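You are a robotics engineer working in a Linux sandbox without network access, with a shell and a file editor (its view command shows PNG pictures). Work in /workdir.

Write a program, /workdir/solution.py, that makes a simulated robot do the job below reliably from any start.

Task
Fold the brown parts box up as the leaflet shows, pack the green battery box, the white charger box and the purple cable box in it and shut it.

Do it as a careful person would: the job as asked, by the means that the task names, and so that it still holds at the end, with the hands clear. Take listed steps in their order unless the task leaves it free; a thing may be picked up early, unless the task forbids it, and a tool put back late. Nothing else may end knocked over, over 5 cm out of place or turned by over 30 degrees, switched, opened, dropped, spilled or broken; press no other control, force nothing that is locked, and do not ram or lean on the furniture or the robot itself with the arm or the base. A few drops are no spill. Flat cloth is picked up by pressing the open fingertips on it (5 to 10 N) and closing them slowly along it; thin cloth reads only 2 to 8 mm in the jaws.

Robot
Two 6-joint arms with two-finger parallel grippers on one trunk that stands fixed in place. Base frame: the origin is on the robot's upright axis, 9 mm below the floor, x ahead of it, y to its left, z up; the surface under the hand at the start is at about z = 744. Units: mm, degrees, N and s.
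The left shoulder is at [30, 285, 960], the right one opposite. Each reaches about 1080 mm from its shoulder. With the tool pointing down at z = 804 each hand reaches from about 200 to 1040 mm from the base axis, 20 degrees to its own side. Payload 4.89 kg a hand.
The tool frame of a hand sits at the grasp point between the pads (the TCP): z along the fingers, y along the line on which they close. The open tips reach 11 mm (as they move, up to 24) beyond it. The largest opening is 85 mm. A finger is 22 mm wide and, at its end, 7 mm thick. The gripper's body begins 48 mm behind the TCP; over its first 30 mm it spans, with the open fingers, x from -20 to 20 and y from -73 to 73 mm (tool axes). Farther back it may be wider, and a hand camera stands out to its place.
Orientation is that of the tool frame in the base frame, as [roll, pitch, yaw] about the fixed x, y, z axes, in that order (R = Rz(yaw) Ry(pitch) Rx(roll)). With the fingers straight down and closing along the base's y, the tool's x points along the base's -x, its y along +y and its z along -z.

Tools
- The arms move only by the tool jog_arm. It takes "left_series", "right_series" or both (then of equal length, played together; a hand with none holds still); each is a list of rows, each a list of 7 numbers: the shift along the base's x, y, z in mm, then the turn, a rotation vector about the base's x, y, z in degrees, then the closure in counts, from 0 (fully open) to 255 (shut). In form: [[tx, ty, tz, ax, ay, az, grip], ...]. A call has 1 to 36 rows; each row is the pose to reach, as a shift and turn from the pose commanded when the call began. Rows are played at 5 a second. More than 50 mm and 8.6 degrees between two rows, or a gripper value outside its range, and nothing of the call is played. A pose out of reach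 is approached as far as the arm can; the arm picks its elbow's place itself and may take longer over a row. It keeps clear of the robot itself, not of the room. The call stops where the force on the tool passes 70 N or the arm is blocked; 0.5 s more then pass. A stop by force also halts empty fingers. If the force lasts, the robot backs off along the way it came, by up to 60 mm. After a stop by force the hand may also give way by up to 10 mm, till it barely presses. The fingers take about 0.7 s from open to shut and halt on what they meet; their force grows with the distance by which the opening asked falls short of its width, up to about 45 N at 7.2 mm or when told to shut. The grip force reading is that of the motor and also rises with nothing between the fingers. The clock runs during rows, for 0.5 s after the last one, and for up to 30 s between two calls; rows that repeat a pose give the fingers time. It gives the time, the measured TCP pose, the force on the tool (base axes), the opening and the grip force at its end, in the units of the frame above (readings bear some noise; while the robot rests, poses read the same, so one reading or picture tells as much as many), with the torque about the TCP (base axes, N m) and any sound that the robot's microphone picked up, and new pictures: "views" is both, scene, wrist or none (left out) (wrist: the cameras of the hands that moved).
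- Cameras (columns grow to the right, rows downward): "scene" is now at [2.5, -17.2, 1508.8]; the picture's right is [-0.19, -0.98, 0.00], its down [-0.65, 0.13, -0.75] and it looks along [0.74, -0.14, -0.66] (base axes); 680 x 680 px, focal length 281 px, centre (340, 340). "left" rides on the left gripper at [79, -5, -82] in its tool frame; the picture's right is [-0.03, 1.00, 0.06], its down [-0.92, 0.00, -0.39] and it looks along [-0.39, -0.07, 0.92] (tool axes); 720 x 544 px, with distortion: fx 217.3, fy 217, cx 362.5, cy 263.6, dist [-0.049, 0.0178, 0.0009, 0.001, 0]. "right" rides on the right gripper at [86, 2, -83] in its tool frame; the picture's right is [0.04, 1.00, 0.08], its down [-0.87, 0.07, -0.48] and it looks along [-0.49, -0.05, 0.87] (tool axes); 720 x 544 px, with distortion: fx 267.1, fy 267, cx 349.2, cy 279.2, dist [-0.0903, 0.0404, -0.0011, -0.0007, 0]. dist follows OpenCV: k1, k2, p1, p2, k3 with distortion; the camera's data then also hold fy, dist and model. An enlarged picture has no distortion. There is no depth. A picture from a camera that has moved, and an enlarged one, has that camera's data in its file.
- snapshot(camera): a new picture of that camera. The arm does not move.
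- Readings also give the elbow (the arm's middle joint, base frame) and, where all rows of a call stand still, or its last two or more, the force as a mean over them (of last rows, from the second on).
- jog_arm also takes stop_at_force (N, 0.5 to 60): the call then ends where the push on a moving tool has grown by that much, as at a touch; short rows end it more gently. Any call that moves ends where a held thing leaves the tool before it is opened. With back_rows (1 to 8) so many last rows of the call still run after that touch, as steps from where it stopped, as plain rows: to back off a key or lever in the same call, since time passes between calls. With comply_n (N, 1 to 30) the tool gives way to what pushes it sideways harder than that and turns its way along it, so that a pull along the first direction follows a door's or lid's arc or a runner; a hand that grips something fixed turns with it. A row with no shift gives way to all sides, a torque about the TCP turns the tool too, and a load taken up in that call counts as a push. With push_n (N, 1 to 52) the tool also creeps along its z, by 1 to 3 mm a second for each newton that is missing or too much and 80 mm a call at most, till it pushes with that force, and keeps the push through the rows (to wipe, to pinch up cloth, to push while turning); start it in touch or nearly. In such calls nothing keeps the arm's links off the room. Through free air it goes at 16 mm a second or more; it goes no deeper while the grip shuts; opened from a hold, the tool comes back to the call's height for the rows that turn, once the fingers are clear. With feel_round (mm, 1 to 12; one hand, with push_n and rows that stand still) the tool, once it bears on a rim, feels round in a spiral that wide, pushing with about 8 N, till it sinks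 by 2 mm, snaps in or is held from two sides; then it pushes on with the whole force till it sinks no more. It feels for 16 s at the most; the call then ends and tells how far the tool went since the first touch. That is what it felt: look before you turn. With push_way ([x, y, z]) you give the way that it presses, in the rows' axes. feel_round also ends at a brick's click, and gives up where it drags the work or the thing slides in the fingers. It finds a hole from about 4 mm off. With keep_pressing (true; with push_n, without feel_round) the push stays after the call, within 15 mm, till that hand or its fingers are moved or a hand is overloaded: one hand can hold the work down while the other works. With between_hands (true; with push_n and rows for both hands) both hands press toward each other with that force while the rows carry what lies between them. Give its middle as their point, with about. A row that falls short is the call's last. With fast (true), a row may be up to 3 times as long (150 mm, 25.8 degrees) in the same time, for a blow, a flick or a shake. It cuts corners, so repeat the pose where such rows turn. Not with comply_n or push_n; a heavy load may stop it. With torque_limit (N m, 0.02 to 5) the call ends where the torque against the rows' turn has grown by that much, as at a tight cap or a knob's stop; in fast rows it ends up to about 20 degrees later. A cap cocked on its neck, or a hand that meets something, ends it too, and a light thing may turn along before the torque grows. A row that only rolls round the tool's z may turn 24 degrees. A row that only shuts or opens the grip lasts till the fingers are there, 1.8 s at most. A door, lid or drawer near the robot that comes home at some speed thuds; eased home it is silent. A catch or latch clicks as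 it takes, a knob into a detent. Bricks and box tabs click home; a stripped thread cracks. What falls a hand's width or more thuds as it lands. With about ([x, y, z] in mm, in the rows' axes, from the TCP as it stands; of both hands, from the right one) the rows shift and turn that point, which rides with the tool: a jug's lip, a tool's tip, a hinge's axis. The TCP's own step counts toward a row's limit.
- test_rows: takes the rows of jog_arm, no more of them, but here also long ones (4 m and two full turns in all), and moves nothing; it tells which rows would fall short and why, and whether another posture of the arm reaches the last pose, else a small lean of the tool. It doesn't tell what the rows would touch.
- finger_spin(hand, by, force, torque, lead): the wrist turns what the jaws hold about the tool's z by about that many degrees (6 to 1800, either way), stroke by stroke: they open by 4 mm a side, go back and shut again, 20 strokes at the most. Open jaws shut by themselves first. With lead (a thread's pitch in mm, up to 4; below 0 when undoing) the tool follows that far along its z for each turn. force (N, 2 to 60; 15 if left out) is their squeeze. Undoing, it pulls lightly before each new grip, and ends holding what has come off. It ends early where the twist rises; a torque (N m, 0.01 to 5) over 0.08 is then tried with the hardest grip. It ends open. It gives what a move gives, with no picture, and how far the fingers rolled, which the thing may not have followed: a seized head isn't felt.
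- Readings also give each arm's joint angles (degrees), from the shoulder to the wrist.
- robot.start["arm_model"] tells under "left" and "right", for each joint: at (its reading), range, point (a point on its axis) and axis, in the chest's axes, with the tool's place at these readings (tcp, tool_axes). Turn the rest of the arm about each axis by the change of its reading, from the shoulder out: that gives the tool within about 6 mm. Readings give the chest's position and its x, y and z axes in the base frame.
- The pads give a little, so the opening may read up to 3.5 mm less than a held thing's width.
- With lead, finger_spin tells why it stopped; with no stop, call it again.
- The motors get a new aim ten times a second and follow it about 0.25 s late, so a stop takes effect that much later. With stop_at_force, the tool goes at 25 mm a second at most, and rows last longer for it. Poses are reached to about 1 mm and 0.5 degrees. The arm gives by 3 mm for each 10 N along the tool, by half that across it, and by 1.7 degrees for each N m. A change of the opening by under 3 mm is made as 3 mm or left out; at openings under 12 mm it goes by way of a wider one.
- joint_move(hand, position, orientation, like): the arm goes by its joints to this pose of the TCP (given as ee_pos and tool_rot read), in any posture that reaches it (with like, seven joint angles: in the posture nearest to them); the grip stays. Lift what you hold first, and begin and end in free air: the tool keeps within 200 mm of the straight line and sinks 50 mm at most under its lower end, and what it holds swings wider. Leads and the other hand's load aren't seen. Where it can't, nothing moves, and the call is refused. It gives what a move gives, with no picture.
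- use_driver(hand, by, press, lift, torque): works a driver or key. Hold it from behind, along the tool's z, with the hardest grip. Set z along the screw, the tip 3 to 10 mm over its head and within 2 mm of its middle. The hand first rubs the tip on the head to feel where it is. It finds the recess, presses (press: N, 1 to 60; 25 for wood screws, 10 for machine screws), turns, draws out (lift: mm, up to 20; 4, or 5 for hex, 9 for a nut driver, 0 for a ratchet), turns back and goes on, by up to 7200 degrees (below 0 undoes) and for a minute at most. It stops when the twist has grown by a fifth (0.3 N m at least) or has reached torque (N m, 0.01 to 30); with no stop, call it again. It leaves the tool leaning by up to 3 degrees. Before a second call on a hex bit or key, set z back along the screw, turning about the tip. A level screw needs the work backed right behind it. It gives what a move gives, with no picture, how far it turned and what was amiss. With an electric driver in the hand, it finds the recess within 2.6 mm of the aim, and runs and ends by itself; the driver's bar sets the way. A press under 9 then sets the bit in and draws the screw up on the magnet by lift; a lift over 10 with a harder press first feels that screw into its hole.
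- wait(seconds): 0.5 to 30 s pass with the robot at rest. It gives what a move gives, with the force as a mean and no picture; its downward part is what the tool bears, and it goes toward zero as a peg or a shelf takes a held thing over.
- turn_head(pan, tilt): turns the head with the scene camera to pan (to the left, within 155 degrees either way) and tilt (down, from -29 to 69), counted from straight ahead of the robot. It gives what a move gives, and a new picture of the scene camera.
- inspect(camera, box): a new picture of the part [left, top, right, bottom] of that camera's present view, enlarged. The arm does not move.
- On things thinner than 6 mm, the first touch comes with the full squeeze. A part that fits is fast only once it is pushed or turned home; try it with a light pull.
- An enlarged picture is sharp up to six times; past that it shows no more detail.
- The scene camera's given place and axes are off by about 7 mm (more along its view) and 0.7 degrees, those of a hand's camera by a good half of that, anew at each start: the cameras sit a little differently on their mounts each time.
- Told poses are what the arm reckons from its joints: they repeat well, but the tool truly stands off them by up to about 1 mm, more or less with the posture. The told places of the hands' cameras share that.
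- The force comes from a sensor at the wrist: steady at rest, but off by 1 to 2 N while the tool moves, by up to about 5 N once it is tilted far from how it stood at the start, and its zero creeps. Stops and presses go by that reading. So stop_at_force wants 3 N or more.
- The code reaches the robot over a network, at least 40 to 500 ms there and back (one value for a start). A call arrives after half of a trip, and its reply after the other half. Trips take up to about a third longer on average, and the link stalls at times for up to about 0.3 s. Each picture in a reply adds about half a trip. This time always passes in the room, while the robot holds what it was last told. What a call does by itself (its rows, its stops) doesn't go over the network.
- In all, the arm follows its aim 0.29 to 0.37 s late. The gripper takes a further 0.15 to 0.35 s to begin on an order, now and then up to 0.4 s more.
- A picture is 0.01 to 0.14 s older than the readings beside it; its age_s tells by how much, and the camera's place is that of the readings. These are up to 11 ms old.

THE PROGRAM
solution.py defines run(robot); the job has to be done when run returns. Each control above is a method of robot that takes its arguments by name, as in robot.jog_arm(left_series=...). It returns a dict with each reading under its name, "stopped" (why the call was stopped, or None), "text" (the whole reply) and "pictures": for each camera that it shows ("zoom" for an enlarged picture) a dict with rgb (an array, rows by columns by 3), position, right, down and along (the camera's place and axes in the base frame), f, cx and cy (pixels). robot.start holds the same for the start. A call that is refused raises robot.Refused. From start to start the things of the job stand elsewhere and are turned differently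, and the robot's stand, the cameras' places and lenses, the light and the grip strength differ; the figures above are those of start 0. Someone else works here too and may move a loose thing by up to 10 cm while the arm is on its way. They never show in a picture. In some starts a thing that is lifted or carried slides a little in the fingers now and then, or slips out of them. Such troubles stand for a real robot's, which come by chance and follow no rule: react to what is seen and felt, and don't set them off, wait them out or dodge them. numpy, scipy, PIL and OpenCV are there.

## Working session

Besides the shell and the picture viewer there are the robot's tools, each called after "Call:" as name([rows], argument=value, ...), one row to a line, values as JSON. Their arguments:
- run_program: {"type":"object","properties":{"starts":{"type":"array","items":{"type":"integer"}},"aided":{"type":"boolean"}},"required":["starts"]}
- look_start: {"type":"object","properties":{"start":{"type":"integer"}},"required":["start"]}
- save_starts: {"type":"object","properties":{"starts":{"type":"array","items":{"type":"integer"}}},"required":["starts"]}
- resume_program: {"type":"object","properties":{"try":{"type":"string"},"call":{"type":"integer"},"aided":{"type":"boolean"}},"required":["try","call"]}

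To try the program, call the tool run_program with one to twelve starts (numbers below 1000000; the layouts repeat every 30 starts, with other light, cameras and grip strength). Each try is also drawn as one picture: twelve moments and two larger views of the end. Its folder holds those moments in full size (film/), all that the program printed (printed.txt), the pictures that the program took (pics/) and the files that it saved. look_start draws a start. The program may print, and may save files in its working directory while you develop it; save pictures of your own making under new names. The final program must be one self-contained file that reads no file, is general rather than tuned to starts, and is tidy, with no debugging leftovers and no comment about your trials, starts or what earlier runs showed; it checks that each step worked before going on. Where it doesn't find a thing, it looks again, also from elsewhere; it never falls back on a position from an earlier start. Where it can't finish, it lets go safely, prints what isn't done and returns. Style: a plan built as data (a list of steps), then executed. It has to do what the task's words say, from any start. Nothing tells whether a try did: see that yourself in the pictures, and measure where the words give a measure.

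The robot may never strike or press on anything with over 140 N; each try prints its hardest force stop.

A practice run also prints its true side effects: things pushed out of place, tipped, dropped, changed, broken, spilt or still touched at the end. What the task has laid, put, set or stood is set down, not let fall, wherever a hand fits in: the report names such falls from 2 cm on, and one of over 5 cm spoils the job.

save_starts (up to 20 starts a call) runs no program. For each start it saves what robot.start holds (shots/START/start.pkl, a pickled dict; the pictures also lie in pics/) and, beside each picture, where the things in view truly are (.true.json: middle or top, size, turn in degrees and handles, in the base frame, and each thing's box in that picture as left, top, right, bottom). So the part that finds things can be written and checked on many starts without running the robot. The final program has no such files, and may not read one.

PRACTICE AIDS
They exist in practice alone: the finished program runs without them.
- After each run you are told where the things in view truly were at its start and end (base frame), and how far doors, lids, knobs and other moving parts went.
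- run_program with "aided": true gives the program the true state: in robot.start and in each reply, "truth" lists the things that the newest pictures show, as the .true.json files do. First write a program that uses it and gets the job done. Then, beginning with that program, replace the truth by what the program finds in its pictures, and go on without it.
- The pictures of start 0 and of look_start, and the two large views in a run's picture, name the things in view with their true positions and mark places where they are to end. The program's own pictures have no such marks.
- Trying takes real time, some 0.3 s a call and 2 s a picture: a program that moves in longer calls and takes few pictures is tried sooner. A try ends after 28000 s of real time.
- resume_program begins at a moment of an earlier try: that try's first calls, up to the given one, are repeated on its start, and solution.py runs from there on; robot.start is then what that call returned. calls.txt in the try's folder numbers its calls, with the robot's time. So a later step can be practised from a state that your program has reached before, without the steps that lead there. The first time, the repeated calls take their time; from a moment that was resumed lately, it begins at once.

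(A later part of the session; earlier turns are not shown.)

Call:
run_program(starts=[153,155,148,182,154], aided=true)

```text
start 153: the program ran to its end; ended at 691 s after 359 calls; force stops 0; side effects: none; picture: runs/050_start153/film.png
truly, at the start (base frame, mm): brown parts box middle [826.0, -64.0, 742.0], turned -173.0 degrees; green battery box middle [844.0, 216.0, 749.0], turned -155.0 degrees; brown parts box inside top [826.0, -66.0, 743.0], turned -173.0 degrees; white charger box middle [843.0, -464.0, 754.0], turned 13.0 degrees; purple cable box middle [737.0, -468.0, 750.0], turned -109.0 degrees; brown parts box right lid wing middle [733.0, -288.0, 742.0], turned to 0.0 degrees (shut 90.0, open 0.0); brown parts box right front ear middle [688.0, 27.0, 742.0], turned to -0.0 degrees (shut 90.0, open 0.0); brown parts box inner wall middle [808.0, 97.0, 742.0], turned to -0.0 degrees (shut 90.0, open 0.0); brown parts box right back ear middle [712.0, -183.0, 742.0], turned to 0.0 degrees (shut 90.0, open 0.0); brown parts box wall top middle [811.0, 69.0, 742.0], turned to -0.0 degrees (shut 90.0, open 0.0); brown parts box front wall middle [814.0, 41.0, 742.0], turned to -0.0 degrees (shut 90.0, open 0.0); brown parts box right side middle [700.0, -79.0, 742.0], turned to 0.0 degrees (shut 90.0, open 0.0); brown parts box lid middle [850.0, -271.0, 742.0], turned to 0.0 degrees (shut 90.0, open 0.0); brown parts box lid flap middle [861.0, -368.0, 742.0], turned to 0.0 degrees (shut 90.0, open 0.0); brown parts box back wall middle [838.0, -169.0, 742.0], turned to -0.0 degrees (shut 90.0, open 0.0); brown parts box left front ear middle [940.0, 56.0, 742.0], turned to -0.0 degrees (shut 90.0, open 0.0)
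truly, at the end (base frame, mm): brown parts box middle [826.0, -64.0, 742.0], turned -173.0 degrees; green battery box middle [861.0, 362.0, 749.0], turned -156.0 degrees; brown parts box inside top [827.0, -66.0, 743.0], turned -173.0 degrees; white charger box middle [843.0, -464.0, 754.0], turned 13.0 degrees; purple cable box middle [737.0, -468.0, 750.0], turned -109.0 degrees; brown parts box right back ear middle [712.0, -183.0, 742.0], turned to 0.0 degrees (shut 90.0, open 0.0); brown parts box right side middle [700.0, -79.0, 742.0], turned to 0.0 degrees (shut 90.0, open 0.0); brown parts box right lid wing middle [733.0, -288.0, 742.0], turned to 0.0 degrees (shut 90.0, open 0.0); brown parts box right front ear middle [688.0, 27.0, 742.0], turned to 0.0 degrees (shut 90.0, open 0.0); brown parts box back wall middle [838.0, -169.0, 742.0], turned to 0.0 degrees (shut 90.0, open 0.0); brown parts box lid middle [850.0, -271.0, 742.0], turned to -0.0 degrees (shut 90.0, open 0.0); brown parts box front wall middle [814.0, 41.0, 742.0], turned to 0.0 degrees (shut 90.0, open 0.0); brown parts box wall top middle [811.0, 69.0, 742.0], turned to -0.0 degrees (shut 90.0, open 0.0); brown parts box lid flap middle [861.0, -368.0, 742.0], turned to 0.0 degrees (shut 90.0, open 0.0); brown parts box inner wall middle [808.0, 97.0, 742.0], turned to -0.0 degrees (shut 90.0, open 0.0); brown parts box left back ear middle [964.0, -154.0, 742.0], turned to 0.0 degrees (shut 90.0, open 0.0)
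truly, parts that move: brown parts box right lid wing turns from 90 (shut) to 0 (open) degrees: 0 at the start, 0 to 0 on the way, 0 at the end; brown parts box right front ear turns from 90 (shut) to 0 (open) degrees: -0 at the start, -0 to -0 on the way, 0 at the end; brown parts box inner wall turns from 90 (shut) to 0 (open) degrees: -0 at the start, -0 to -0 on the way, -0 at the end; brown parts box right back ear turns from 90 (shut) to 0 (open) degrees: 0 at the start, 0 to 0 on the way, 0 at the end; brown parts box wall top turns from 90 (shut) to 0 (open) degrees: -0 at the start, -0 to -0 on the way, -0 at the end; brown parts box front wall turns from 90 (shut) to 0 (open) degrees: -0 at the start, -0 to -0 on the way, 0 at the end; brown parts box right side turns from 90 (shut) to 0 (open) degrees: 0 at the start, 0 to 0 on the way, 0 at the end; brown parts box lid turns from 90 (shut) to 0 (open) degrees: 0 at the start, 0 to 0 on the way, -0 at the end

start 155: the program ran to its end; ended at 960 s after 541 calls; force stops 0; side effects: none; picture: runs/050_start155/film.png
truly, at the start (base frame, mm): brown parts box middle [796.0, 9.0, 741.0], turned -165.0 degrees; green battery box middle [746.0, 343.0, 749.0], turned -22.0 degrees; brown parts box inside top [796.0, 8.0, 742.0], turned -165.0 degrees; white charger box middle [1094.0, -364.0, 752.0], turned 103.0 degrees; purple cable box middle [882.0, -463.0, 750.0], turned -119.0 degrees; brown parts box right front ear middle [646.0, 79.0, 741.0], turned to -0.0 degrees (shut 90.0, open 0.0); brown parts box inner wall middle [754.0, 165.0, 741.0], turned to -0.0 degrees (shut 90.0, open 0.0); brown parts box right lid wing middle [737.0, -226.0, 741.0], turned to 0.0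 degrees (shut 90.0, open 0.0); brown parts box wall top middle [762.0, 138.0, 741.0], turned to -0.0 degrees (shut 90.0, open 0.0); brown parts box front wall middle [769.0, 111.0, 741.0], turned to -0.0 degrees (shut 90.0, open 0.0); brown parts box right side middle [673.0, -24.0, 741.0], turned to 0.0 degrees (shut 90.0, open 0.0); brown parts box right back ear middle [701.0, -125.0, 741.0], turned to 0.0 degrees (shut 90.0, open 0.0); brown parts box lid flap middle [875.0, -287.0, 741.0], turned to 0.0 degrees (shut 90.0, open 0.0); brown parts box lid middle [850.0, -192.0, 741.0], turned to 0.0 degrees (shut 90.0, open 0.0); brown parts box left front ear middle [891.0, 144.0, 741.0], turned to -0.0 degrees (shut 90.0, open 0.0)
truly, at the end (base frame, mm): brown parts box wall top middle [774.0, 167.0, 793.0], turned to 88.7 degrees (shut 90.0, open 0.0); brown parts box front wall middle [773.0, 169.0, 767.0], turned to 89.5 degrees (shut 90.0, open 0.0); brown parts box inner wall middle [774.0, 164.0, 768.0], turned to 90.5 degrees (shut 90.0, open 0.0); brown parts box lid flap middle [775.0, 161.0, 767.0], turned to 86.0 degrees (shut 90.0, open 0.0); brown parts box right side middle [684.0, 76.0, 767.0], turned to 89.4 degrees (shut 90.0, open 0.0); brown parts box right lid wing middle [688.0, 74.0, 770.0], turned to 89.9 degrees (shut 90.0, open 0.0); brown parts box right back ear middle [722.0, 4.0, 767.0], turned to 89.6 degrees (shut 90.0, open 0.0); brown parts box lid middle [785.0, 85.0, 791.0], turned to 93.9 degrees (shut 90.0, open 0.0); brown parts box back wall middle [796.0, 11.0, 767.0], turned to 87.8 degrees (shut 90.0, open 0.0); brown parts box left side middle [885.0, 104.0, 767.0], turned to 89.4 degrees (shut 90.0, open 0.0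)
truly, parts that move: brown parts box right front ear turns from 90 (shut) to 0 (open) degrees: -0 at the start, -18.2 to 138.5 on the way, 89.6 at the end; brown parts box inner wall turns from 90 (shut) to 0 (open) degrees: -0 at the start, -0 to 103.9 on the way, 90.5 at the end; brown parts box right lid wing turns from 90 (shut) to 0 (open) degrees: 0 at the start, 0 to 169.1 on the way, 89.9 at the end; brown parts box wall top turns from 90 (shut) to 0 (open) degrees: -0 at the start, -0 to 114 on the way, 88.7 at the end; brown parts box front wall turns from 90 (shut) to 0 (open) degrees: -0 at the start, -0 to 95.2 on the way, 89.5 at the end; brown parts box right side turns from 90 (shut) to 0 (open) degrees: 0 at the start, 0 to 146.4 on the way, 89.4 at the end; brown parts box right back ear turns from 90 (shut) to 0 (open) degrees: 0 at the start, -18.2 to 169.7 on the way, 89.6 at the end; brown parts box lid flap turns from 90 (shut) to 0 (open) degrees: 0 at the start, 0 to 97 on the way, 86 at the end

start 148: the program ran to its end; ended at 711 s after 374 calls; force stops 0; side effects: none; picture: runs/050_start148/film.png
truly, at the start (base frame, mm): brown parts box middle [758.0, 49.0, 731.0], turned 179.0 degrees; green battery box middle [787.0, 334.0, 739.0], turned 11.0 degrees; brown parts box inside top [758.0, 48.0, 732.0], turned 179.0 degrees; white charger box middle [681.0, -449.0, 741.0], turned 109.0 degrees; purple cable box middle [773.0, -392.0, 739.0], turned -149.0 degrees; brown parts box right front ear middle [634.0, 159.0, 731.0], turned to -0.0 degrees (shut 90.0, open 0.0); brown parts box right side middle [631.0, 52.0, 731.0], turned to 0.0 degrees (shut 90.0, open 0.0); brown parts box lid flap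 middle [751.0, -257.0, 731.0], turned to 0.0 degrees (shut 90.0, open 0.0); brown parts box right lid wing middle [635.0, -159.0, 731.0], turned to 0.0 degrees (shut 90.0, open 0.0); brown parts box inner wall middle [762.0, 211.0, 731.0], turned to -0.0 degrees (shut 90.0, open 0.0); brown parts box wall top middle [762.0, 183.0, 731.0], turned to -0.0 degrees (shut 90.0, open 0.0); brown parts box front wall middle [761.0, 155.0, 731.0], turned to -0.0 degrees (shut 90.0, open 0.0); brown parts box right back ear middle [629.0, -53.0, 731.0], turned to 0.0 degrees (shut 90.0, open 0.0); brown parts box lid middle [753.0, -159.0, 731.0], turned to 0.0 degrees (shut 90.0, open 0.0)
truly, at the end (base frame, mm): brown parts box wall top middle [682.0, 186.0, 783.0], turned to 90.4 degrees (shut 90.0, open 0.0); brown parts box front wall middle [682.0, 188.0, 757.0], turned to 89.5 degrees (shut 90.0, open 0.0); brown parts box inner wall middle [682.0, 183.0, 758.0], turned to 88.8 degrees (shut 90.0, open 0.0); brown parts box lid flap middle [683.0, 180.0, 759.0], turned to 86.8 degrees (shut 90.0, open 0.0); brown parts box right lid wing middle [594.0, 96.0, 762.0], turned to 90.1 degrees (shut 90.0, open 0.0); brown parts box right side middle [590.0, 98.0, 757.0], turned to 89.9 degrees (shut 90.0, open 0.0); brown parts box lid middle [691.0, 103.0, 782.0], turned to 93.1 degrees (shut 90.0, open 0.0); brown parts box back wall middle [699.0, 29.0, 757.0], turned to 87.7 degrees (shut 90.0, open 0.0); brown parts box left side middle [791.0, 120.0, 757.0], turned to 89.3 degrees (shut 90.0, open 0.0)
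truly, parts that move: brown parts box right front ear turns from 90 (shut) to 0 (open) degrees: -0 at the start, -19.6 to 139.5 on the way, 89.6 at the end; brown parts box right side turns from 90 (shut) to 0 (open) degrees: 0 at the start, 0 to 146.9 on the way, 89.9 at the end; brown parts box lid flap turns from 90 (shut) to 0 (open) degrees: 0 at the start, 0 to 98.9 on the way, 86.8 at the end; brown parts box right lid wing turns from 90 (shut) to 0 (open) degrees: 0 at the start, 0 to 167.8 on the way, 90.1 at the end; brown parts box inner wall turns from 90 (shut) to 0 (open) degrees: -0 at the start, -0 to 94.4 on the way, 88.8 at the end; brown parts box wall top turns from 90 (shut) to 0 (open) degrees: -0 at the start, -0 to 113.2 on the way, 90.4 at the end; brown parts box front wall turns from 90 (shut) to 0 (open) degrees: -0 at the start, -0 to 93.7 on the way, 89.5 at the end; brown parts box right back ear turns from 90 (shut) to 0 (open) degrees: 0 at the start, -19.5 to 170.6 on the way, 89.5 at the end

start 182: the program ran to its end; ended at 810 s after 472 calls; force stops 0; side effects: none; picture: runs/050_start182/film.png
truly, at the start (base frame, mm): brown parts box middle [820.0, 93.0, 744.0], turned 153.0 degrees; green battery box middle [1077.0, -462.0, 750.0], turned 130.0 degrees; brown parts box inside top [820.0, 92.0, 745.0], turned 153.0 degrees; white charger box middle [832.0, -312.0, 755.0], turned 4.0 degrees; purple cable box middle [915.0, 361.0, 752.0], turned 51.0 degrees; brown parts box lid flap middle [682.0, -179.0, 744.0], turned to 0.0 degrees (shut 90.0, open 0.0); alcohol spray bottle middle [877.0, -532.0, 846.0], turned 162.0 degrees; brown parts box lid middle [727.0, -92.0, 744.0], turned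 to -0.0 degrees (shut 90.0, open 0.0); brown parts box right side middle [707.0, 151.0, 744.0], turned to 0.0 degrees (shut 90.0, open 0.0); brown parts box right back ear middle [660.0, 57.0, 744.0], turned to 0.0 degrees (shut 90.0, open 0.0); brown parts box left lid wing middle [830.0, -148.0, 744.0], turned to 0.0 degrees (shut 90.0, open 0.0); brown parts box right lid wing middle [620.0, -42.0, 744.0], turned to 0.0 degrees (shut 90.0, open 0.0); brown parts box right front ear middle [755.0, 246.0, 744.0], turned to -0.0 degrees (shut 90.0, open 0.0); brown parts box back wall middle [773.0, -1.0, 744.0], turned to -0.0 degrees (shut 90.0, open 0.0)
truly, at the end (base frame, mm): brown parts box wall top middle [743.0, 336.0, 796.0], turned to 88.6 degrees (shut 90.0, open 0.0); brown parts box front wall middle [742.0, 338.0, 770.0], turned to 89.5 degrees (shut 90.0, open 0.0); brown parts box inner wall middle [743.0, 333.0, 770.0], turned to 90.6 degrees (shut 90.0, open 0.0); brown parts box lid flap middle [743.0, 329.0, 771.0], turned to 86.8 degrees (shut 90.0, open 0.0); brown parts box right lid wing middle [654.0, 246.0, 774.0], turned to 89.4 degrees (shut 90.0, open 0.0); brown parts box right side middle [650.0, 248.0, 770.0], turned to 89.3 degrees (shut 90.0, open 0.0); brown parts box right back ear middle [685.0, 174.0, 770.0], turned to 89.5 degrees (shut 90.0, open 0.0); brown parts box lid middle [751.0, 253.0, 795.0], turned to 93.0 degrees (shut 90.0, open 0.0); brown parts box back wall middle [759.0, 178.0, 770.0], turned to 87.7 degrees (shut 90.0, open 0.0); brown parts box left side middle [851.0, 269.0, 770.0], turned to 89.3 degrees (shut 90.0, open 0.0)
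truly, parts that move: brown parts box lid flap turns from 90 (shut) to 0 (open) degrees: 0 at the start, 0 to 98.6 on the way, 86.8 at the end; brown parts box lid turns from 90 (shut) to 0 (open) degrees: -0 at the start, -1.9 to 93 on the way, 93 at the end; brown parts box right side turns from 90 (shut) to 0 (open) degrees: 0 at the start, 0 to 146.3 on the way, 89.3 at the end; brown parts box right back ear turns from 90 (shut) to 0 (open) degrees: 0 at the start, -18.1 to 171.7 on the way, 89.5 at the end; brown parts box left lid wing turns from 90 (shut) to 0 (open) degrees: 0 at the start, 0 to 169.1 on the way, 89.3 at the end; brown parts box right lid wing turns from 90 (shut) to 0 (open) degrees: 0 at the start, 0 to 165.1 on the way, 89.4 at the end; brown parts box right front ear turns from 90 (shut) to 0 (open) degrees: -0 at the start, -18.1 to 139.3 on the way, 89.6 at the end; brown parts box back wall turns from 90 (shut) to 0 (open) degrees: -0 at the start, -0.1 to 90.5 on the way, 87.7 at the end

start 154: the program ran to its end; ended at 789 s after 408 calls; force stops 0; side effects: none; picture: runs/050_start154/film.png
truly, at the start (base frame, mm): brown parts box middle [787.0, -104.0, 742.0], turned -145.0 degrees; green battery box middle [820.0, 207.0, 749.0], turned 153.0 degrees; brown parts box inside top [788.0, -105.0, 743.0], turned -145.0 degrees; white charger box middle [710.0, -389.0, 754.0], turned 6.0 degrees; purple cable box middle [746.0, -630.0, 749.0], turned -78.0 degrees; brown parts box inner wall middle [695.0, 29.0, 742.0], turned to -0.0 degrees (shut 90.0, open 0.0); brown parts box wall top middle [711.0, 6.0, 742.0], turned to -0.0 degrees (shut 90.0, open 0.0); brown parts box front wall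 middle [727.0, -17.0, 742.0], turned to -0.0 degrees (shut 90.0, open 0.0); brown parts box left front ear middle [831.0, 55.0, 742.0], turned to -0.0 degrees (shut 90.0, open 0.0); brown parts box right front ear middle [622.0, -88.0, 742.0], turned to -0.0 degrees (shut 90.0, open 0.0); brown parts box left side middle [892.0, -32.0, 742.0], turned to 0.0 degrees (shut 90.0, open 0.0); brown parts box right side middle [682.0, -176.0, 742.0], turned to 0.0 degrees (shut 90.0, open 0.0); brown parts box right back ear middle [742.0, -263.0, 742.0], turned to 0.0 degrees (shut 90.0, open 0.0)
truly, at the end (base frame, mm): brown parts box middle [768.0, 109.0, 742.0], turned -177.0 degrees; brown parts box wall top middle [764.0, 187.0, 794.0], turned to 89.3 degrees (shut 90.0, open 0.0); brown parts box front wall middle [764.0, 189.0, 768.0], turned to 89.5 degrees (shut 90.0, open 0.0); brown parts box inner wall middle [764.0, 184.0, 768.0], turned to 90.0 degrees (shut 90.0, open 0.0); brown parts box lid flap middle [765.0, 181.0, 767.0], turned to 86.1 degrees (shut 90.0, open 0.0); brown parts box right side middle [667.0, 105.0, 768.0], turned to 89.7 degrees (shut 90.0, open 0.0); brown parts box right lid wing middle [671.0, 102.0, 771.0], turned to 90.2 degrees (shut 90.0, open 0.0); brown parts box lid middle [768.0, 104.0, 792.0], turned to 93.8 degrees (shut 90.0, open 0.0); brown parts box right back ear middle [698.0, 29.0, 768.0], turned to 89.5 degrees (shut 90.0, open 0.0); brown parts box back wall middle [772.0, 29.0, 768.0], turned to 87.8 degrees (shut 90.0, open 0.0); brown parts box left side middle [869.0, 114.0, 768.0], turned to 89.4 degrees (shut 90.0, open 0.0)
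truly, parts that move: brown parts box inner wall turns from 90 (shut) to 0 (open) degrees: -0 at the start, -0 to 105.4 on the way, 90 at the end; brown parts box wall top turns from 90 (shut) to 0 (open) degrees: -0 at the start, -0 to 114.6 on the way, 89.3 at the end; brown parts box front wall turns from 90 (shut) to 0 (open) degrees: -0 at the start, -0 to 95 on the way, 89.5 at the end; brown parts box left front ear turns from 90 (shut) to 0 (open) degrees: -0 at the start, -26.7 to 139 on the way, 89.6 at the end; brown parts box right front ear turns from 90 (shut) to 0 (open) degrees: -0 at the start, -19.4 to 139.9 on the way, 89.6 at the end; brown parts box left side turns from 90 (shut) to 0 (open) degrees: 0 at the start, 0 to 149.7 on the way, 89.4 at the end; brown parts box right side turns from 90 (shut) to 0 (open) degrees: 0 at the start, 0 to 146.9 on the way, 89.7 at the end; brown parts box right back ear turns from 90 (shut) to 0 (open) degrees: 0 at the start, -19.4 to 171.5 on the way, 89.5 at the end
```

```bash
cd /workdir/dev && head -14 ../runs/050_start153/log.txt | cut -c1-130; for s in 155 148 182 154; do echo == $s; sed -n '/^\[20 /,/^\[24 /p' ../runs/050_start$s/log.txt | cut -c1-110 | head -40; done
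```

```text
[0 survey 13 t26] top 742.6/741.0 edge 671,-56 walls 1 handed 1
[1 choose_stand 13 t26] spot 740,101 -95 from 827,-64 277 aside ['green']
  slide 19 green 
  item 29 green  moved 50,0
  slide 32 green 
  item 42 green  moved 50,0
  slide 45 green 
  item 55 green  moved 9,49
  slide 58 green 
  item 68 green  moved 8,48
  slide 71 green 
  item 81 green  moved -25,43
  slide 84 green 
  item 94 green  moved -51,0
== 155
[20 rock_back 292 t541] 
  pick 301 green  left 180 0 w49.7 ask44.1 got49.2 17.6N
[21 pack 313 t574] 
  item 318 white  NONE
  item 323 white  NONE
  item 332 white  NONE
  item 337 white  NONE
  item 346 white  NONE
  item 351 white  NONE
  item 360 white  NONE
  item 365 white  NONE
  item 374 white  NONE
  item 379 white  NONE
  item 388 white  NONE
  item 393 white  NONE
pack the white charger box: the white charger box could not be made out from near by
  item 412 white  NONE
  item 417 white  NONE
  item 426 white  NONE
  item 431 white  NONE
  item 440 white  NONE
  item 445 white  NONE
  pick 458 white  right 0 -36 w46.5 ask40.9 got45.5 15.7N
  pick 476 white  right -180 0 w46.8 ask41.2 got45.2 15.5N
[22 pack 488 t851] 
  pick 497 purple right 0 12 w41.4 ask35.8 got40.5 17.8N
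  look 510 a93 mv 0,-4,0
[23 pack 510 t893] 
[24 check_contents 519 t893] 
== 148
[20 rock_back 280 t534] 
  pick 289 green  left 0 0 w51.6 ask46.0 got51.2 17.1N
[21 pack 301 t569] 
  pick 310 white  right 90 -12 w52.1 ask46.5 got51.2 16.3N
  look 322 a93 mv 0,-3,-1
[22 pack 322 t607] 
  pick 331 purple right 0 0 w35.8 ask30.2 got34.8 16.1N
  look 343 a94 mv -1,-4,0
[23 pack 343 t644] 
[24 check_contents 352 t644] 
== 182
[20 rock_back 311 t538] 
  slide 314 green 
  item 324 green  NONE
  item 329 green  moved -120,209
  pick 340 green  right 0 0 w47.5 ask41.9 got47.2 18.7N
  pick 358 green  right -360 -12 w47.5 ask41.9 got47.2 19.0N
[21 pack 370 t647] 
  pick 379 white  right 90 -12 w49.2 ask43.6 got47.5 13.8N
[22 pack 391 t681] 
  pick 400 purple left 0 0 w37.2 ask31.6 got36.0 14.7N
   STOP 401 stopped in row 9 (left hand): the held thing left the tool; the commanded pose i
pack the purple cable box: it slipped out of the fingers
  item 416 purple NONE
  item 416 white  NONE
  pick 429 purple left 0 0 w37.1 ask31.5 got36.0 14.8N
  look 441 a94 mv -1,-3,1
[23 pack 441 t749] 
[24 check_contents 450 t749] 
== 154
[20 rock_back 314 t602] 
  pick 323 green  right 0 0 w47.2 ask41.6 got46.5 17.1N
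[21 pack 335 t641] 
  pick 344 white  right 90 0 w50.1 ask44.5 got48.4 14.7N
  look 356 a94 mv 1,-3,-1
[22 pack 356 t678] 
  pick 364 purple right 0 12 w35.7 ask33.2 got35.6 8.4N
  look 377 a94 mv 0,-5,0
[23 pack 377 t722] 
[24 check_contents 386 t722] 
```

```bash
cd /workdir/dev && wc -l src/*.py
```

```text
Run033: 10/11 shut OK; 92 (layout 2) FAILED: forearm leant 70-74 N (repeatedly) in the slide descent.
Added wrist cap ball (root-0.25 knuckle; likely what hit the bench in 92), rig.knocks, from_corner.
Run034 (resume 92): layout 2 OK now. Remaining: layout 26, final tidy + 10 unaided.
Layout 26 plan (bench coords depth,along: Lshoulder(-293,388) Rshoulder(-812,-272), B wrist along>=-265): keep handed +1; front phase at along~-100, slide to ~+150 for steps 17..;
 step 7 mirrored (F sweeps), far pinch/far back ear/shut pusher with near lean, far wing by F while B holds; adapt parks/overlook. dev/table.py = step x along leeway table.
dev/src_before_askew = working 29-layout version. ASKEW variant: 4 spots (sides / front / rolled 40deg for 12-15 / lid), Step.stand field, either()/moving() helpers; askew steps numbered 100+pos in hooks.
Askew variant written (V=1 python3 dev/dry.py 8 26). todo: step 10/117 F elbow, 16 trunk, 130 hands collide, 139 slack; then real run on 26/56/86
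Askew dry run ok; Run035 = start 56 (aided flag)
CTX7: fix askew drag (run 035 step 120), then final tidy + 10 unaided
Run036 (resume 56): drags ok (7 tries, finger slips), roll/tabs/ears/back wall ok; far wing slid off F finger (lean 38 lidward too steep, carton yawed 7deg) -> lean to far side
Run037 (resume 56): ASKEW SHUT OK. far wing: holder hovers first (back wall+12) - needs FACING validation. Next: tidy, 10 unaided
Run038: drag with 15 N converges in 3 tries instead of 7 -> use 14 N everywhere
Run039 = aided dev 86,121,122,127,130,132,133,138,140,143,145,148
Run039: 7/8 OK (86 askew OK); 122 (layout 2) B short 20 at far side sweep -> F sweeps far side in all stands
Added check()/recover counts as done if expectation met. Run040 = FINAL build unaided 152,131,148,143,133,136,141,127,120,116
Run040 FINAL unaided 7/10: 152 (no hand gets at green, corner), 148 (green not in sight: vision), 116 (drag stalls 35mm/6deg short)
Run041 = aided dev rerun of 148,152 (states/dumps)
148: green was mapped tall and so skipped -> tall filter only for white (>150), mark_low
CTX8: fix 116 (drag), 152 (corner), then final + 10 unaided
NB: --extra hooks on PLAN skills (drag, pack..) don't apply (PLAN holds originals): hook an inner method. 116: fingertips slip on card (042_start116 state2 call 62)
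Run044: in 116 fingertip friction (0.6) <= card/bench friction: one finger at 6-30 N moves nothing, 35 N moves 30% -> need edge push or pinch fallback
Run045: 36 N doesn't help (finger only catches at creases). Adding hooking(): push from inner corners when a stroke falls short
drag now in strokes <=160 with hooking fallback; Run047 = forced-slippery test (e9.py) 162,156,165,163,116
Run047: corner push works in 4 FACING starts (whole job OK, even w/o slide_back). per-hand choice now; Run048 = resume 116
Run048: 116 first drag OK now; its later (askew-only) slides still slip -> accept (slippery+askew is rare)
   320 src/10_base.py
   138 src/20_carton.py
   136 src/30_cameras.py
   148 src/32_fitting.py
   148 src/34_room.py
   103 src/36_goods.py
   134 src/40_worker.py
   306 src/42_packing.py
   450 src/44_folding.py
   142 src/50_plan.py
  2025 total
```

```bash
cd /workdir/dev && cat src/42_packing.py
```

```text
# ---------------------------------------------------------------- handling the goods

PLACES = {"green battery box": (-18, 39), "white charger box": (56, -20), "purple cable box": (-35, -27)}
HOVER = 62.0
ALL_TILTS = (0, 12, -12, 24, -24, 36, -36)
Grasp = namedtuple("Grasp", "hand spin tilt")


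def width_in(grasp, item):
    return item.size[0 if grasp.spin % 180 else 1]


def grasp_pose(grasp, item, spare):
    """The pose in which the jaws, so much wider than a box, stand round it."""
    ahead = heading(item.bearing + grasp.spin)
    axes = tool_axes(-Z + ahead * tan(grasp.tilt), ahead)
    tip = item.at + Z * (3.5 + PAD_HALF_WIDTH * abs(sin(grasp.tilt))) + ahead * 14 * sin(grasp.tilt)
    return tip_pose(tip, axes, width_in(grasp, item))._replace(opening=min(width_in(grasp, item) + spare, FULL_OPENING))


def touch_pose(item, along, lean, roll):
    """The pose in which the lowest corner of the shut fingertips rests on a box, so far along it from its middle."""
    axes = tool_axes(-Z - lean, lean) @ turn(Z, roll)
    corner = axes @ (np.sign(axes[2].round(6)) * (PAD_HALF_WIDTH, FINGER_THICKNESS, 0))
    return tip_pose(item.at + heading(item.bearing) * along + Z * item.size[2] + corner, axes)


def short_of(pose):
    """Where a leaning hand comes down before it goes ahead to a pose."""
    return shifted(pose, Z * 12 - pose.axes[:, 2] * (90, 90, 0))


class OutOfReach(Trouble):
    """No hand gets at a box."""


class Packer(Worker):
    """Picks up, slides and sets down the small boxes."""

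    def obstacles(self, name):
        """Points on the carton and on all boxes but this one."""
        corners = [item_corners(item) for other, item in self.items.items() if other != name]
        rims = [np.linspace(c[4:], np.roll(c[4:], 1, axis=0), 16).reshape(-1, 3) for c in corners]
        return np.vstack([self.carton.marks()[0], *rims, *(rim - Z * 9 for rim in rims)])

    def arm_room(self, hand, poses):
        """The least room that an arm has in these poses, also to the other arm."""
        arms, other = self.rig.arms, HANDS[hand == "left"]
        balls = np.vstack([arms[hand].balls(pose) for pose in poses])
        return min(self.margin(hand, poses), ball_gap(balls, arms[other].balls(self.rig.aim[other])) - 15)

    def room_for(self, name, hand, pose, hover=HOVER):
        """The least room that a hand has in a pose and above it, also to the carton and the other boxes."""
        if self.rig.arms[hand].slack(pose) < 0:
            return -1
        above = self.rig.arms[hand].drawn_in(shifted(pose, Z * hover))
        room = min(self.arm_room(hand, [pose, above]), 5 * (8 - norm((above.at - pose.at)[:2])),
                   (hand_balls(pose)[8:] @ (0, 0, 1, -1)).min() - self.room.top)
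        if room < 0:
            return room
        points = self.obstacles(name)
        things = np.column_stack([points, np.where(points[:, 2] > self.room.top + 3, -2, -np.inf)])
        return min(room, *(ball_gap(self.rig.arms[hand].balls(p), things) for p in (pose, above)))

    def grasps(self, name, item, tilts=ALL_TILTS):
        """The grasps that fit a box, the roomy and upright ones first."""
        spins = range(0, 360, 90 if item.size[0] < 62 else 180)
        rated = [(self.room_for(name, hand, grasp_pose(grasp, item, 18)), grasp) for hand in HANDS
                 for grasp in (Grasp(hand, spin, tilt) for spin in spins for tilt in tilts)]

        def cost(room, grasp):
            turned = acos(heading(item.bearing + grasp.spin) @ self.rig.aim[grasp.hand].axes[:, 0])
            return abs(grasp.tilt) - 2 * min(room, 12) + norm(self.rig.aim[grasp.hand].at - item.at) / 40 + turned / 15

        return [grasp for room, grasp in sorted(rated, key=lambda pair: cost(*pair)) if room > 0]

    def search(self, *names):
        """Looks for boxes all over the bench, then again from above its middle and its halves."""
        self.park(FRONT, BACK)
        for along in (None, 0, -170, 170):
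            views = [self.eyes.whole(hand) for hand in HANDS] if along is None else self.overlook(
                self.room.point(170, self.room.ends.mean() + along), 180)
            views += [self.eyes.zoom(self.room.point(280, self.room.ends.mean() + side), 380) for side in (-300, 300)]
            views = [self.room.balanced(view) for view in views]
            names = [name for name in USUAL_SIZES if not self.see_item(name, views) and name in names]
            self.park(FRONT, BACK)
            if not names:
                return
        raise Trouble(f"the {names[0]} is not in sight")

    def approach(self, name, choose):
        """Brings a hand over a box and looks, till the box lies as expected; gives what choose made of it."""
        for _ in range(6):
            if name not in self.items:
                self.search(name)
            item = self.items[name]
            grasp, goal = choose(item)
            if grasp is None:
                return None, None
            pose = shifted(grasp_pose(grasp, item, FULL_OPENING), Z * HOVER)
            self.travel(grasp.hand, self.rig.arms[grasp.hand].drawn_in(pose))
            seen = self.see_item(name, [self.room.balanced(self.eyes.whole(grasp.hand))], item.at)
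            if not seen:
                self.search(name)
                continue
            period = 90 if item.size[0] < 62 else 180
            turned = wrap(seen.bearing - item.bearing, period)
            if norm(seen.at - item.at) < 10 and abs(turned) < 8:
                spin = int(round((item.bearing + turned + grasp.spin - seen.bearing) / 90)) * 90
                return grasp._replace(spin=spin), seen._replace(at=goal.at, bearing=goal.bearing + grasp.spin - spin)
        raise Trouble(f"the {name} could not be made out from near by")

    def pick(self, name, grasp):
        """Lowers the jaws round a box and shuts them no farther than it needs."""
        hand, item = grasp.hand, self.items[name]
        pose, width = grasp_pose(grasp, item, 18), width_in(grasp, item)
        self.rig.move(hand, [shifted(pose, Z * 32)], 12)
        self.rig.move(hand, [pose], 5, stop_at_force=6)
        if self.rig.pose(hand).at[2] > pose.at[2] + 4:
            self.rise(hand, HOVER)
            raise Trouble(f"the fingers met something on their way down to the {name}")
        for asked in width - np.arange(2.5, 12, 3.1):
            self.grip(hand, asked)
            if self.rig.opening(hand) > asked + 2.3:
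                self.rig.carrying, self.taken_at = hand, self.rig.aim[hand]
                return
        self.grip(hand, pose.opening)
        self.rise(hand, HOVER)
        raise Trouble(f"the jaws did not meet the {name}")

    def low_route(self, name, arm, start, goal, through):
        """A way for a carried box through these points, no higher than it has to be, and the sum of its heights."""
        corners = np.array([tip_of(start), *through, tip_of(goal)]) * (1, 1, 0)
        gone = np.append(0, np.cumsum(np.linalg.norm(np.diff(corners, axis=0), axis=1)))
        poses = [start, *arm.glide(start, goal, int(max(gone[-1] / 22, arm.spin(start, goal) / 6)) + 1)]
        spots = np.column_stack([np.interp(np.linspace(0, gone[-1], len(poses)), gone, part) for part in corners.T])
        route = [shifted(pose, spot - tip_of(pose) * (1, 1, 0)) for pose, spot in zip(poses, spots)]
        points, radius = self.obstacles(name), norm(self.items[name].size[:2]) / 2 + 16
        tops = points[:, 2] - self.room.top
        for _ in range(4):
            apart = np.array([np.linalg.norm((points - tip_of(pose))[:, :2], axis=1) for pose in route])
            lifts = np.maximum(tops * (apart < radius), (tops - 25) * (apart < 115)).max(1)
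            lifts = ndimage.maximum_filter1d(lifts, 3) + 18
            route = [arm.drawn_in(shifted(pose, Z * (low.at[2] + lift - pose.at[2])))
                     for pose, low, lift in zip(route, poses, lifts)]
        return route, lifts.sum()

    def carry_route(self, name, grasp, goal):
        """The lowest way to a box's goal that leaves the arm room: straight, or round behind the carton."""
        c, places = self.carton, (self.items[name], goal)
        first, last = (c.point(-195, c.local(place.at)[1], 0) for place in places)
        ends = [grasp_pose(grasp, place, 0) for place in places]
        routes = [self.low_route(name, self.rig.arms[grasp.hand], *ends, way) for way in ([], [last], [first, last])]
        return min(routes, key=lambda found: found[1] - 1000 * min(0, self.arm_room(grasp.hand, found[0])))[0]

    def set_down(self, name, grasp, goal):
        hand, c = grasp.hand, self.carton
        start = self.rig.aim[hand]
        *route, pose = (p._replace(opening=start.opening)
                        for p in (*self.carry_route(name, grasp, goal), grasp_pose(grasp, goal, 0)))
        self.rig.move(hand, [shifted(start, Z * 8), *route], 28)
        self.look()
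        if c.apart(self.carton) > 15:
            raise Trouble("the carton has been moved")
        self.rig.move(hand, [shifted(pose, Z * 30)], 20)
        self.put(hand, 35)
        self.items[name] = goal

    def put_back(self):
        self.travel(self.rig.carrying, shifted(self.taken_at, Z * 15))
        self.put(self.rig.carrying, 20)

    def put(self, hand, depth):
        """Lowers what a hand carries till it stands, and lets go of it."""
        self.rig.move(hand, [shifted(self.rig.aim[hand], -Z * depth)], 3, stop_at_force=3.5)
        self.rig.carrying = None
        self.grip(hand, min(self.rig.opening(hand) + 9, FULL_OPENING))
        self.rise(hand, 80)

    def transfer(self, name, goals, tilts):
        """Carries a box to the first of the goals that a grasp serves; gives the hand, or None if there is none."""
        def choose(item):
            for grasp in self.grasps(name, item, tilts):
                places = (item._replace(at=at, bearing=bearing - grasp.spin) for at, bearing in goals)
                served = (goal for goal in places if self.arm_room(
                    grasp.hand, [shifted(grasp_pose(grasp, goal, 9), Z * up) for up in (0, 80)]) > 0)
                for goal in islice(served, 3):
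                    if self.arm_room(grasp.hand, self.carry_route(name, grasp, goal)) > 0:
                        return grasp, goal
            return None, None

        grasp, goal = self.approach(name, choose)
        if grasp is None:
            return None
        self.pick(name, grasp)
        try:
            self.set_down(name, grasp, goal)
        except Slipped:
            self.rig.carrying = None
            self.rise(grasp.hand, HOVER)
            del self.items[name]
            raise
        return grasp.hand

    def slides(self, name):
        """Ways to draw a box with a fingertip, as hand, pose and shift; first those after which it can be grasped."""
        item, points, needed = self.items[name], self.obstacles(name), 4 + 5 * self.rig.knocks
        points[:, 2] = self.room.top + 5

        def leeway(shift):
            there = item._replace(at=item.at + shift)
            corners = item_corners(there)
            return min(*item_gap(there, points), *self.room.inside(corners), *self.room.free(corners), 12)

        poses = [touch_pose(item, share * (item.size[0] / 2 - 18), heading(angle) * tan(lean), roll)
                 for share in (0, 1, -1) for lean in (15, 30, 45, 54, 57) for angle in range(96, 271, 4)
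                 for roll in ((0,) if lean < 50 else (155, -155))]
        rated = [(min(self.room_for(name, hand, pose, 12), self.room_for(name, hand, short_of(pose)), 20), hand, pose)
                 for pose in poses for hand in HANDS]
        touches = [touch[1:] for touch in sorted(rated, key=lambda touch: -touch[0])[:80] if touch[0] > needed]
        shifts = [heading(angle) * far for far in (50, 90, 130, 180, 240) for angle in range(0, 360, 20)]
        shifts = [shift for shift in shifts if min(map(leeway, np.linspace(0, shift, 11))) > leeway(0) - 1]
        served = (shift for shift in shifts
                  if all(self.grasps(name, item._replace(at=item.at + shift * share), (0,)) for share in (0.7, 1)))
        for shift in chain(served, sorted(shifts, key=lambda shift: norm(item.at + shift - self.spot.origin))):
            for hand, pose in touches:
                if all(self.room_for(name, hand, shifted(pose, shift * share), hover) > needed
                       for share, hover in ((1, HOVER), (0.75, 0), (0.5, 0), (0.25, 0))):
                    yield hand, pose, shift

    def best_slide(self, name):
        """The first way to draw a box; if there is no other, one that passes closer by the tall things."""
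        for closer in (0, 16):
            self.room.closer = closer
            way, self.room.closer = next(self.slides(name), None), 0
            if way:
                return way
        raise OutOfReach(f"no hand gets at the {name}")

    def slide(self, name):
        hand, pose, shift = self.best_slide(name)
        knocks = self.rig.knocks
        self.travel(hand, short_of(pose))
        self.rig.move(hand, [shifted(pose, Z * 12)], 15)
        if self.rig.move(hand, [shifted(pose, -Z * 8)], 2, stop_at_force=3) and self.rig.knocks == knocks:
            pressed = shifted(self.rig.aim[hand], -Z * 2.5)
            self.rig.move(hand, [pressed, shifted(pressed, shift)], 8)
        self.rise(hand, HOVER)
        self.search(name)

    def set_aside(self, name, keep_clear):
        """Puts a box down on a free spot near the carton but outside these cells, or else slides it."""
        room, item = self.room, self.items[name]
        free = distance_from(keep_clear | covered(
            item_corners(other, 25)[:4] for other in self.items.values() if other is not item))
        spots = map_points(room.top)[::6, ::6][free[::6, ::6] > item.size[0] / 2 + 15]
        spots = spots[(room.inside(spots) > 70) & (room.free(spots) > 90)]
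        spots = sorted(spots, key=lambda at: norm(at - item.at) + 1.5 * norm(at - self.carton.origin))
        bearing = atan2(-room.inward[1], -room.inward[0])
        goals = ((at, bearing) for at in spots
                 if self.grasps(name, Item(at + room.inward * 15, bearing, item.size), (0,)))
        if not self.transfer(name, list(islice(goals, 60)), ALL_TILTS):
            self.slide(name)

    def lying_in(self, cells):
        return [name for name, item in self.items.items() if (covered([item_corners(item)[:4]]) & cells).any()]

    def fetch(self, name):
        """Brings a box to a handier place, or else clears away another one that is in the arm's way."""
        by_carton = distance_from(covered(map(self.carton.outline, PANELS))) < 45
        try:
            self.set_aside(name, by_carton)
        except OutOfReach:
            by_box = distance_from(covered([item_corners(self.items[name])[:4]])) < 350
            others = [other for other in self.lying_in(by_box) if other != name and self.overhang(other) > 0]
            if not others:
                raise
            self.set_aside(others[0], by_carton | by_box)

    def overhang(self, name):
        """How far a box reaches beyond the part of the carton's floor that the wings and the flap leave free."""
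        return (np.abs(self.carton.local(item_corners(self.items[name]))[:, :2] - (0, 5)) - (93, 71)).max()

    def pack(self, name):
        """Lays a box on the carton's floor, by way of a better place if it lies awkwardly."""
        for _ in range(6):
            self.park(FRONT, BACK)
            views, c = self.look("back wall"), self.carton
            if name not in self.items or name in self.laid_in and not shows(name, views, self.room, self.items[name]):
                self.search(name)
            if self.overhang(name) < 0:
                return
            goals = [(c.point(*PLACES[name], CARD), c.bearing - 90 * c.handed + more) for more in (0, 180)]
            if self.transfer(name, goals, ALL_TILTS[:3]):
                self.laid_in.add(name)
            elif self.overhang(name) < 15:
                return
            else:
                self.fetch(name)
        raise Trouble(f"the {name} does not lie in the carton")

    def check_contents(self):
        for name in PLACES:
            self.pack(name)
```

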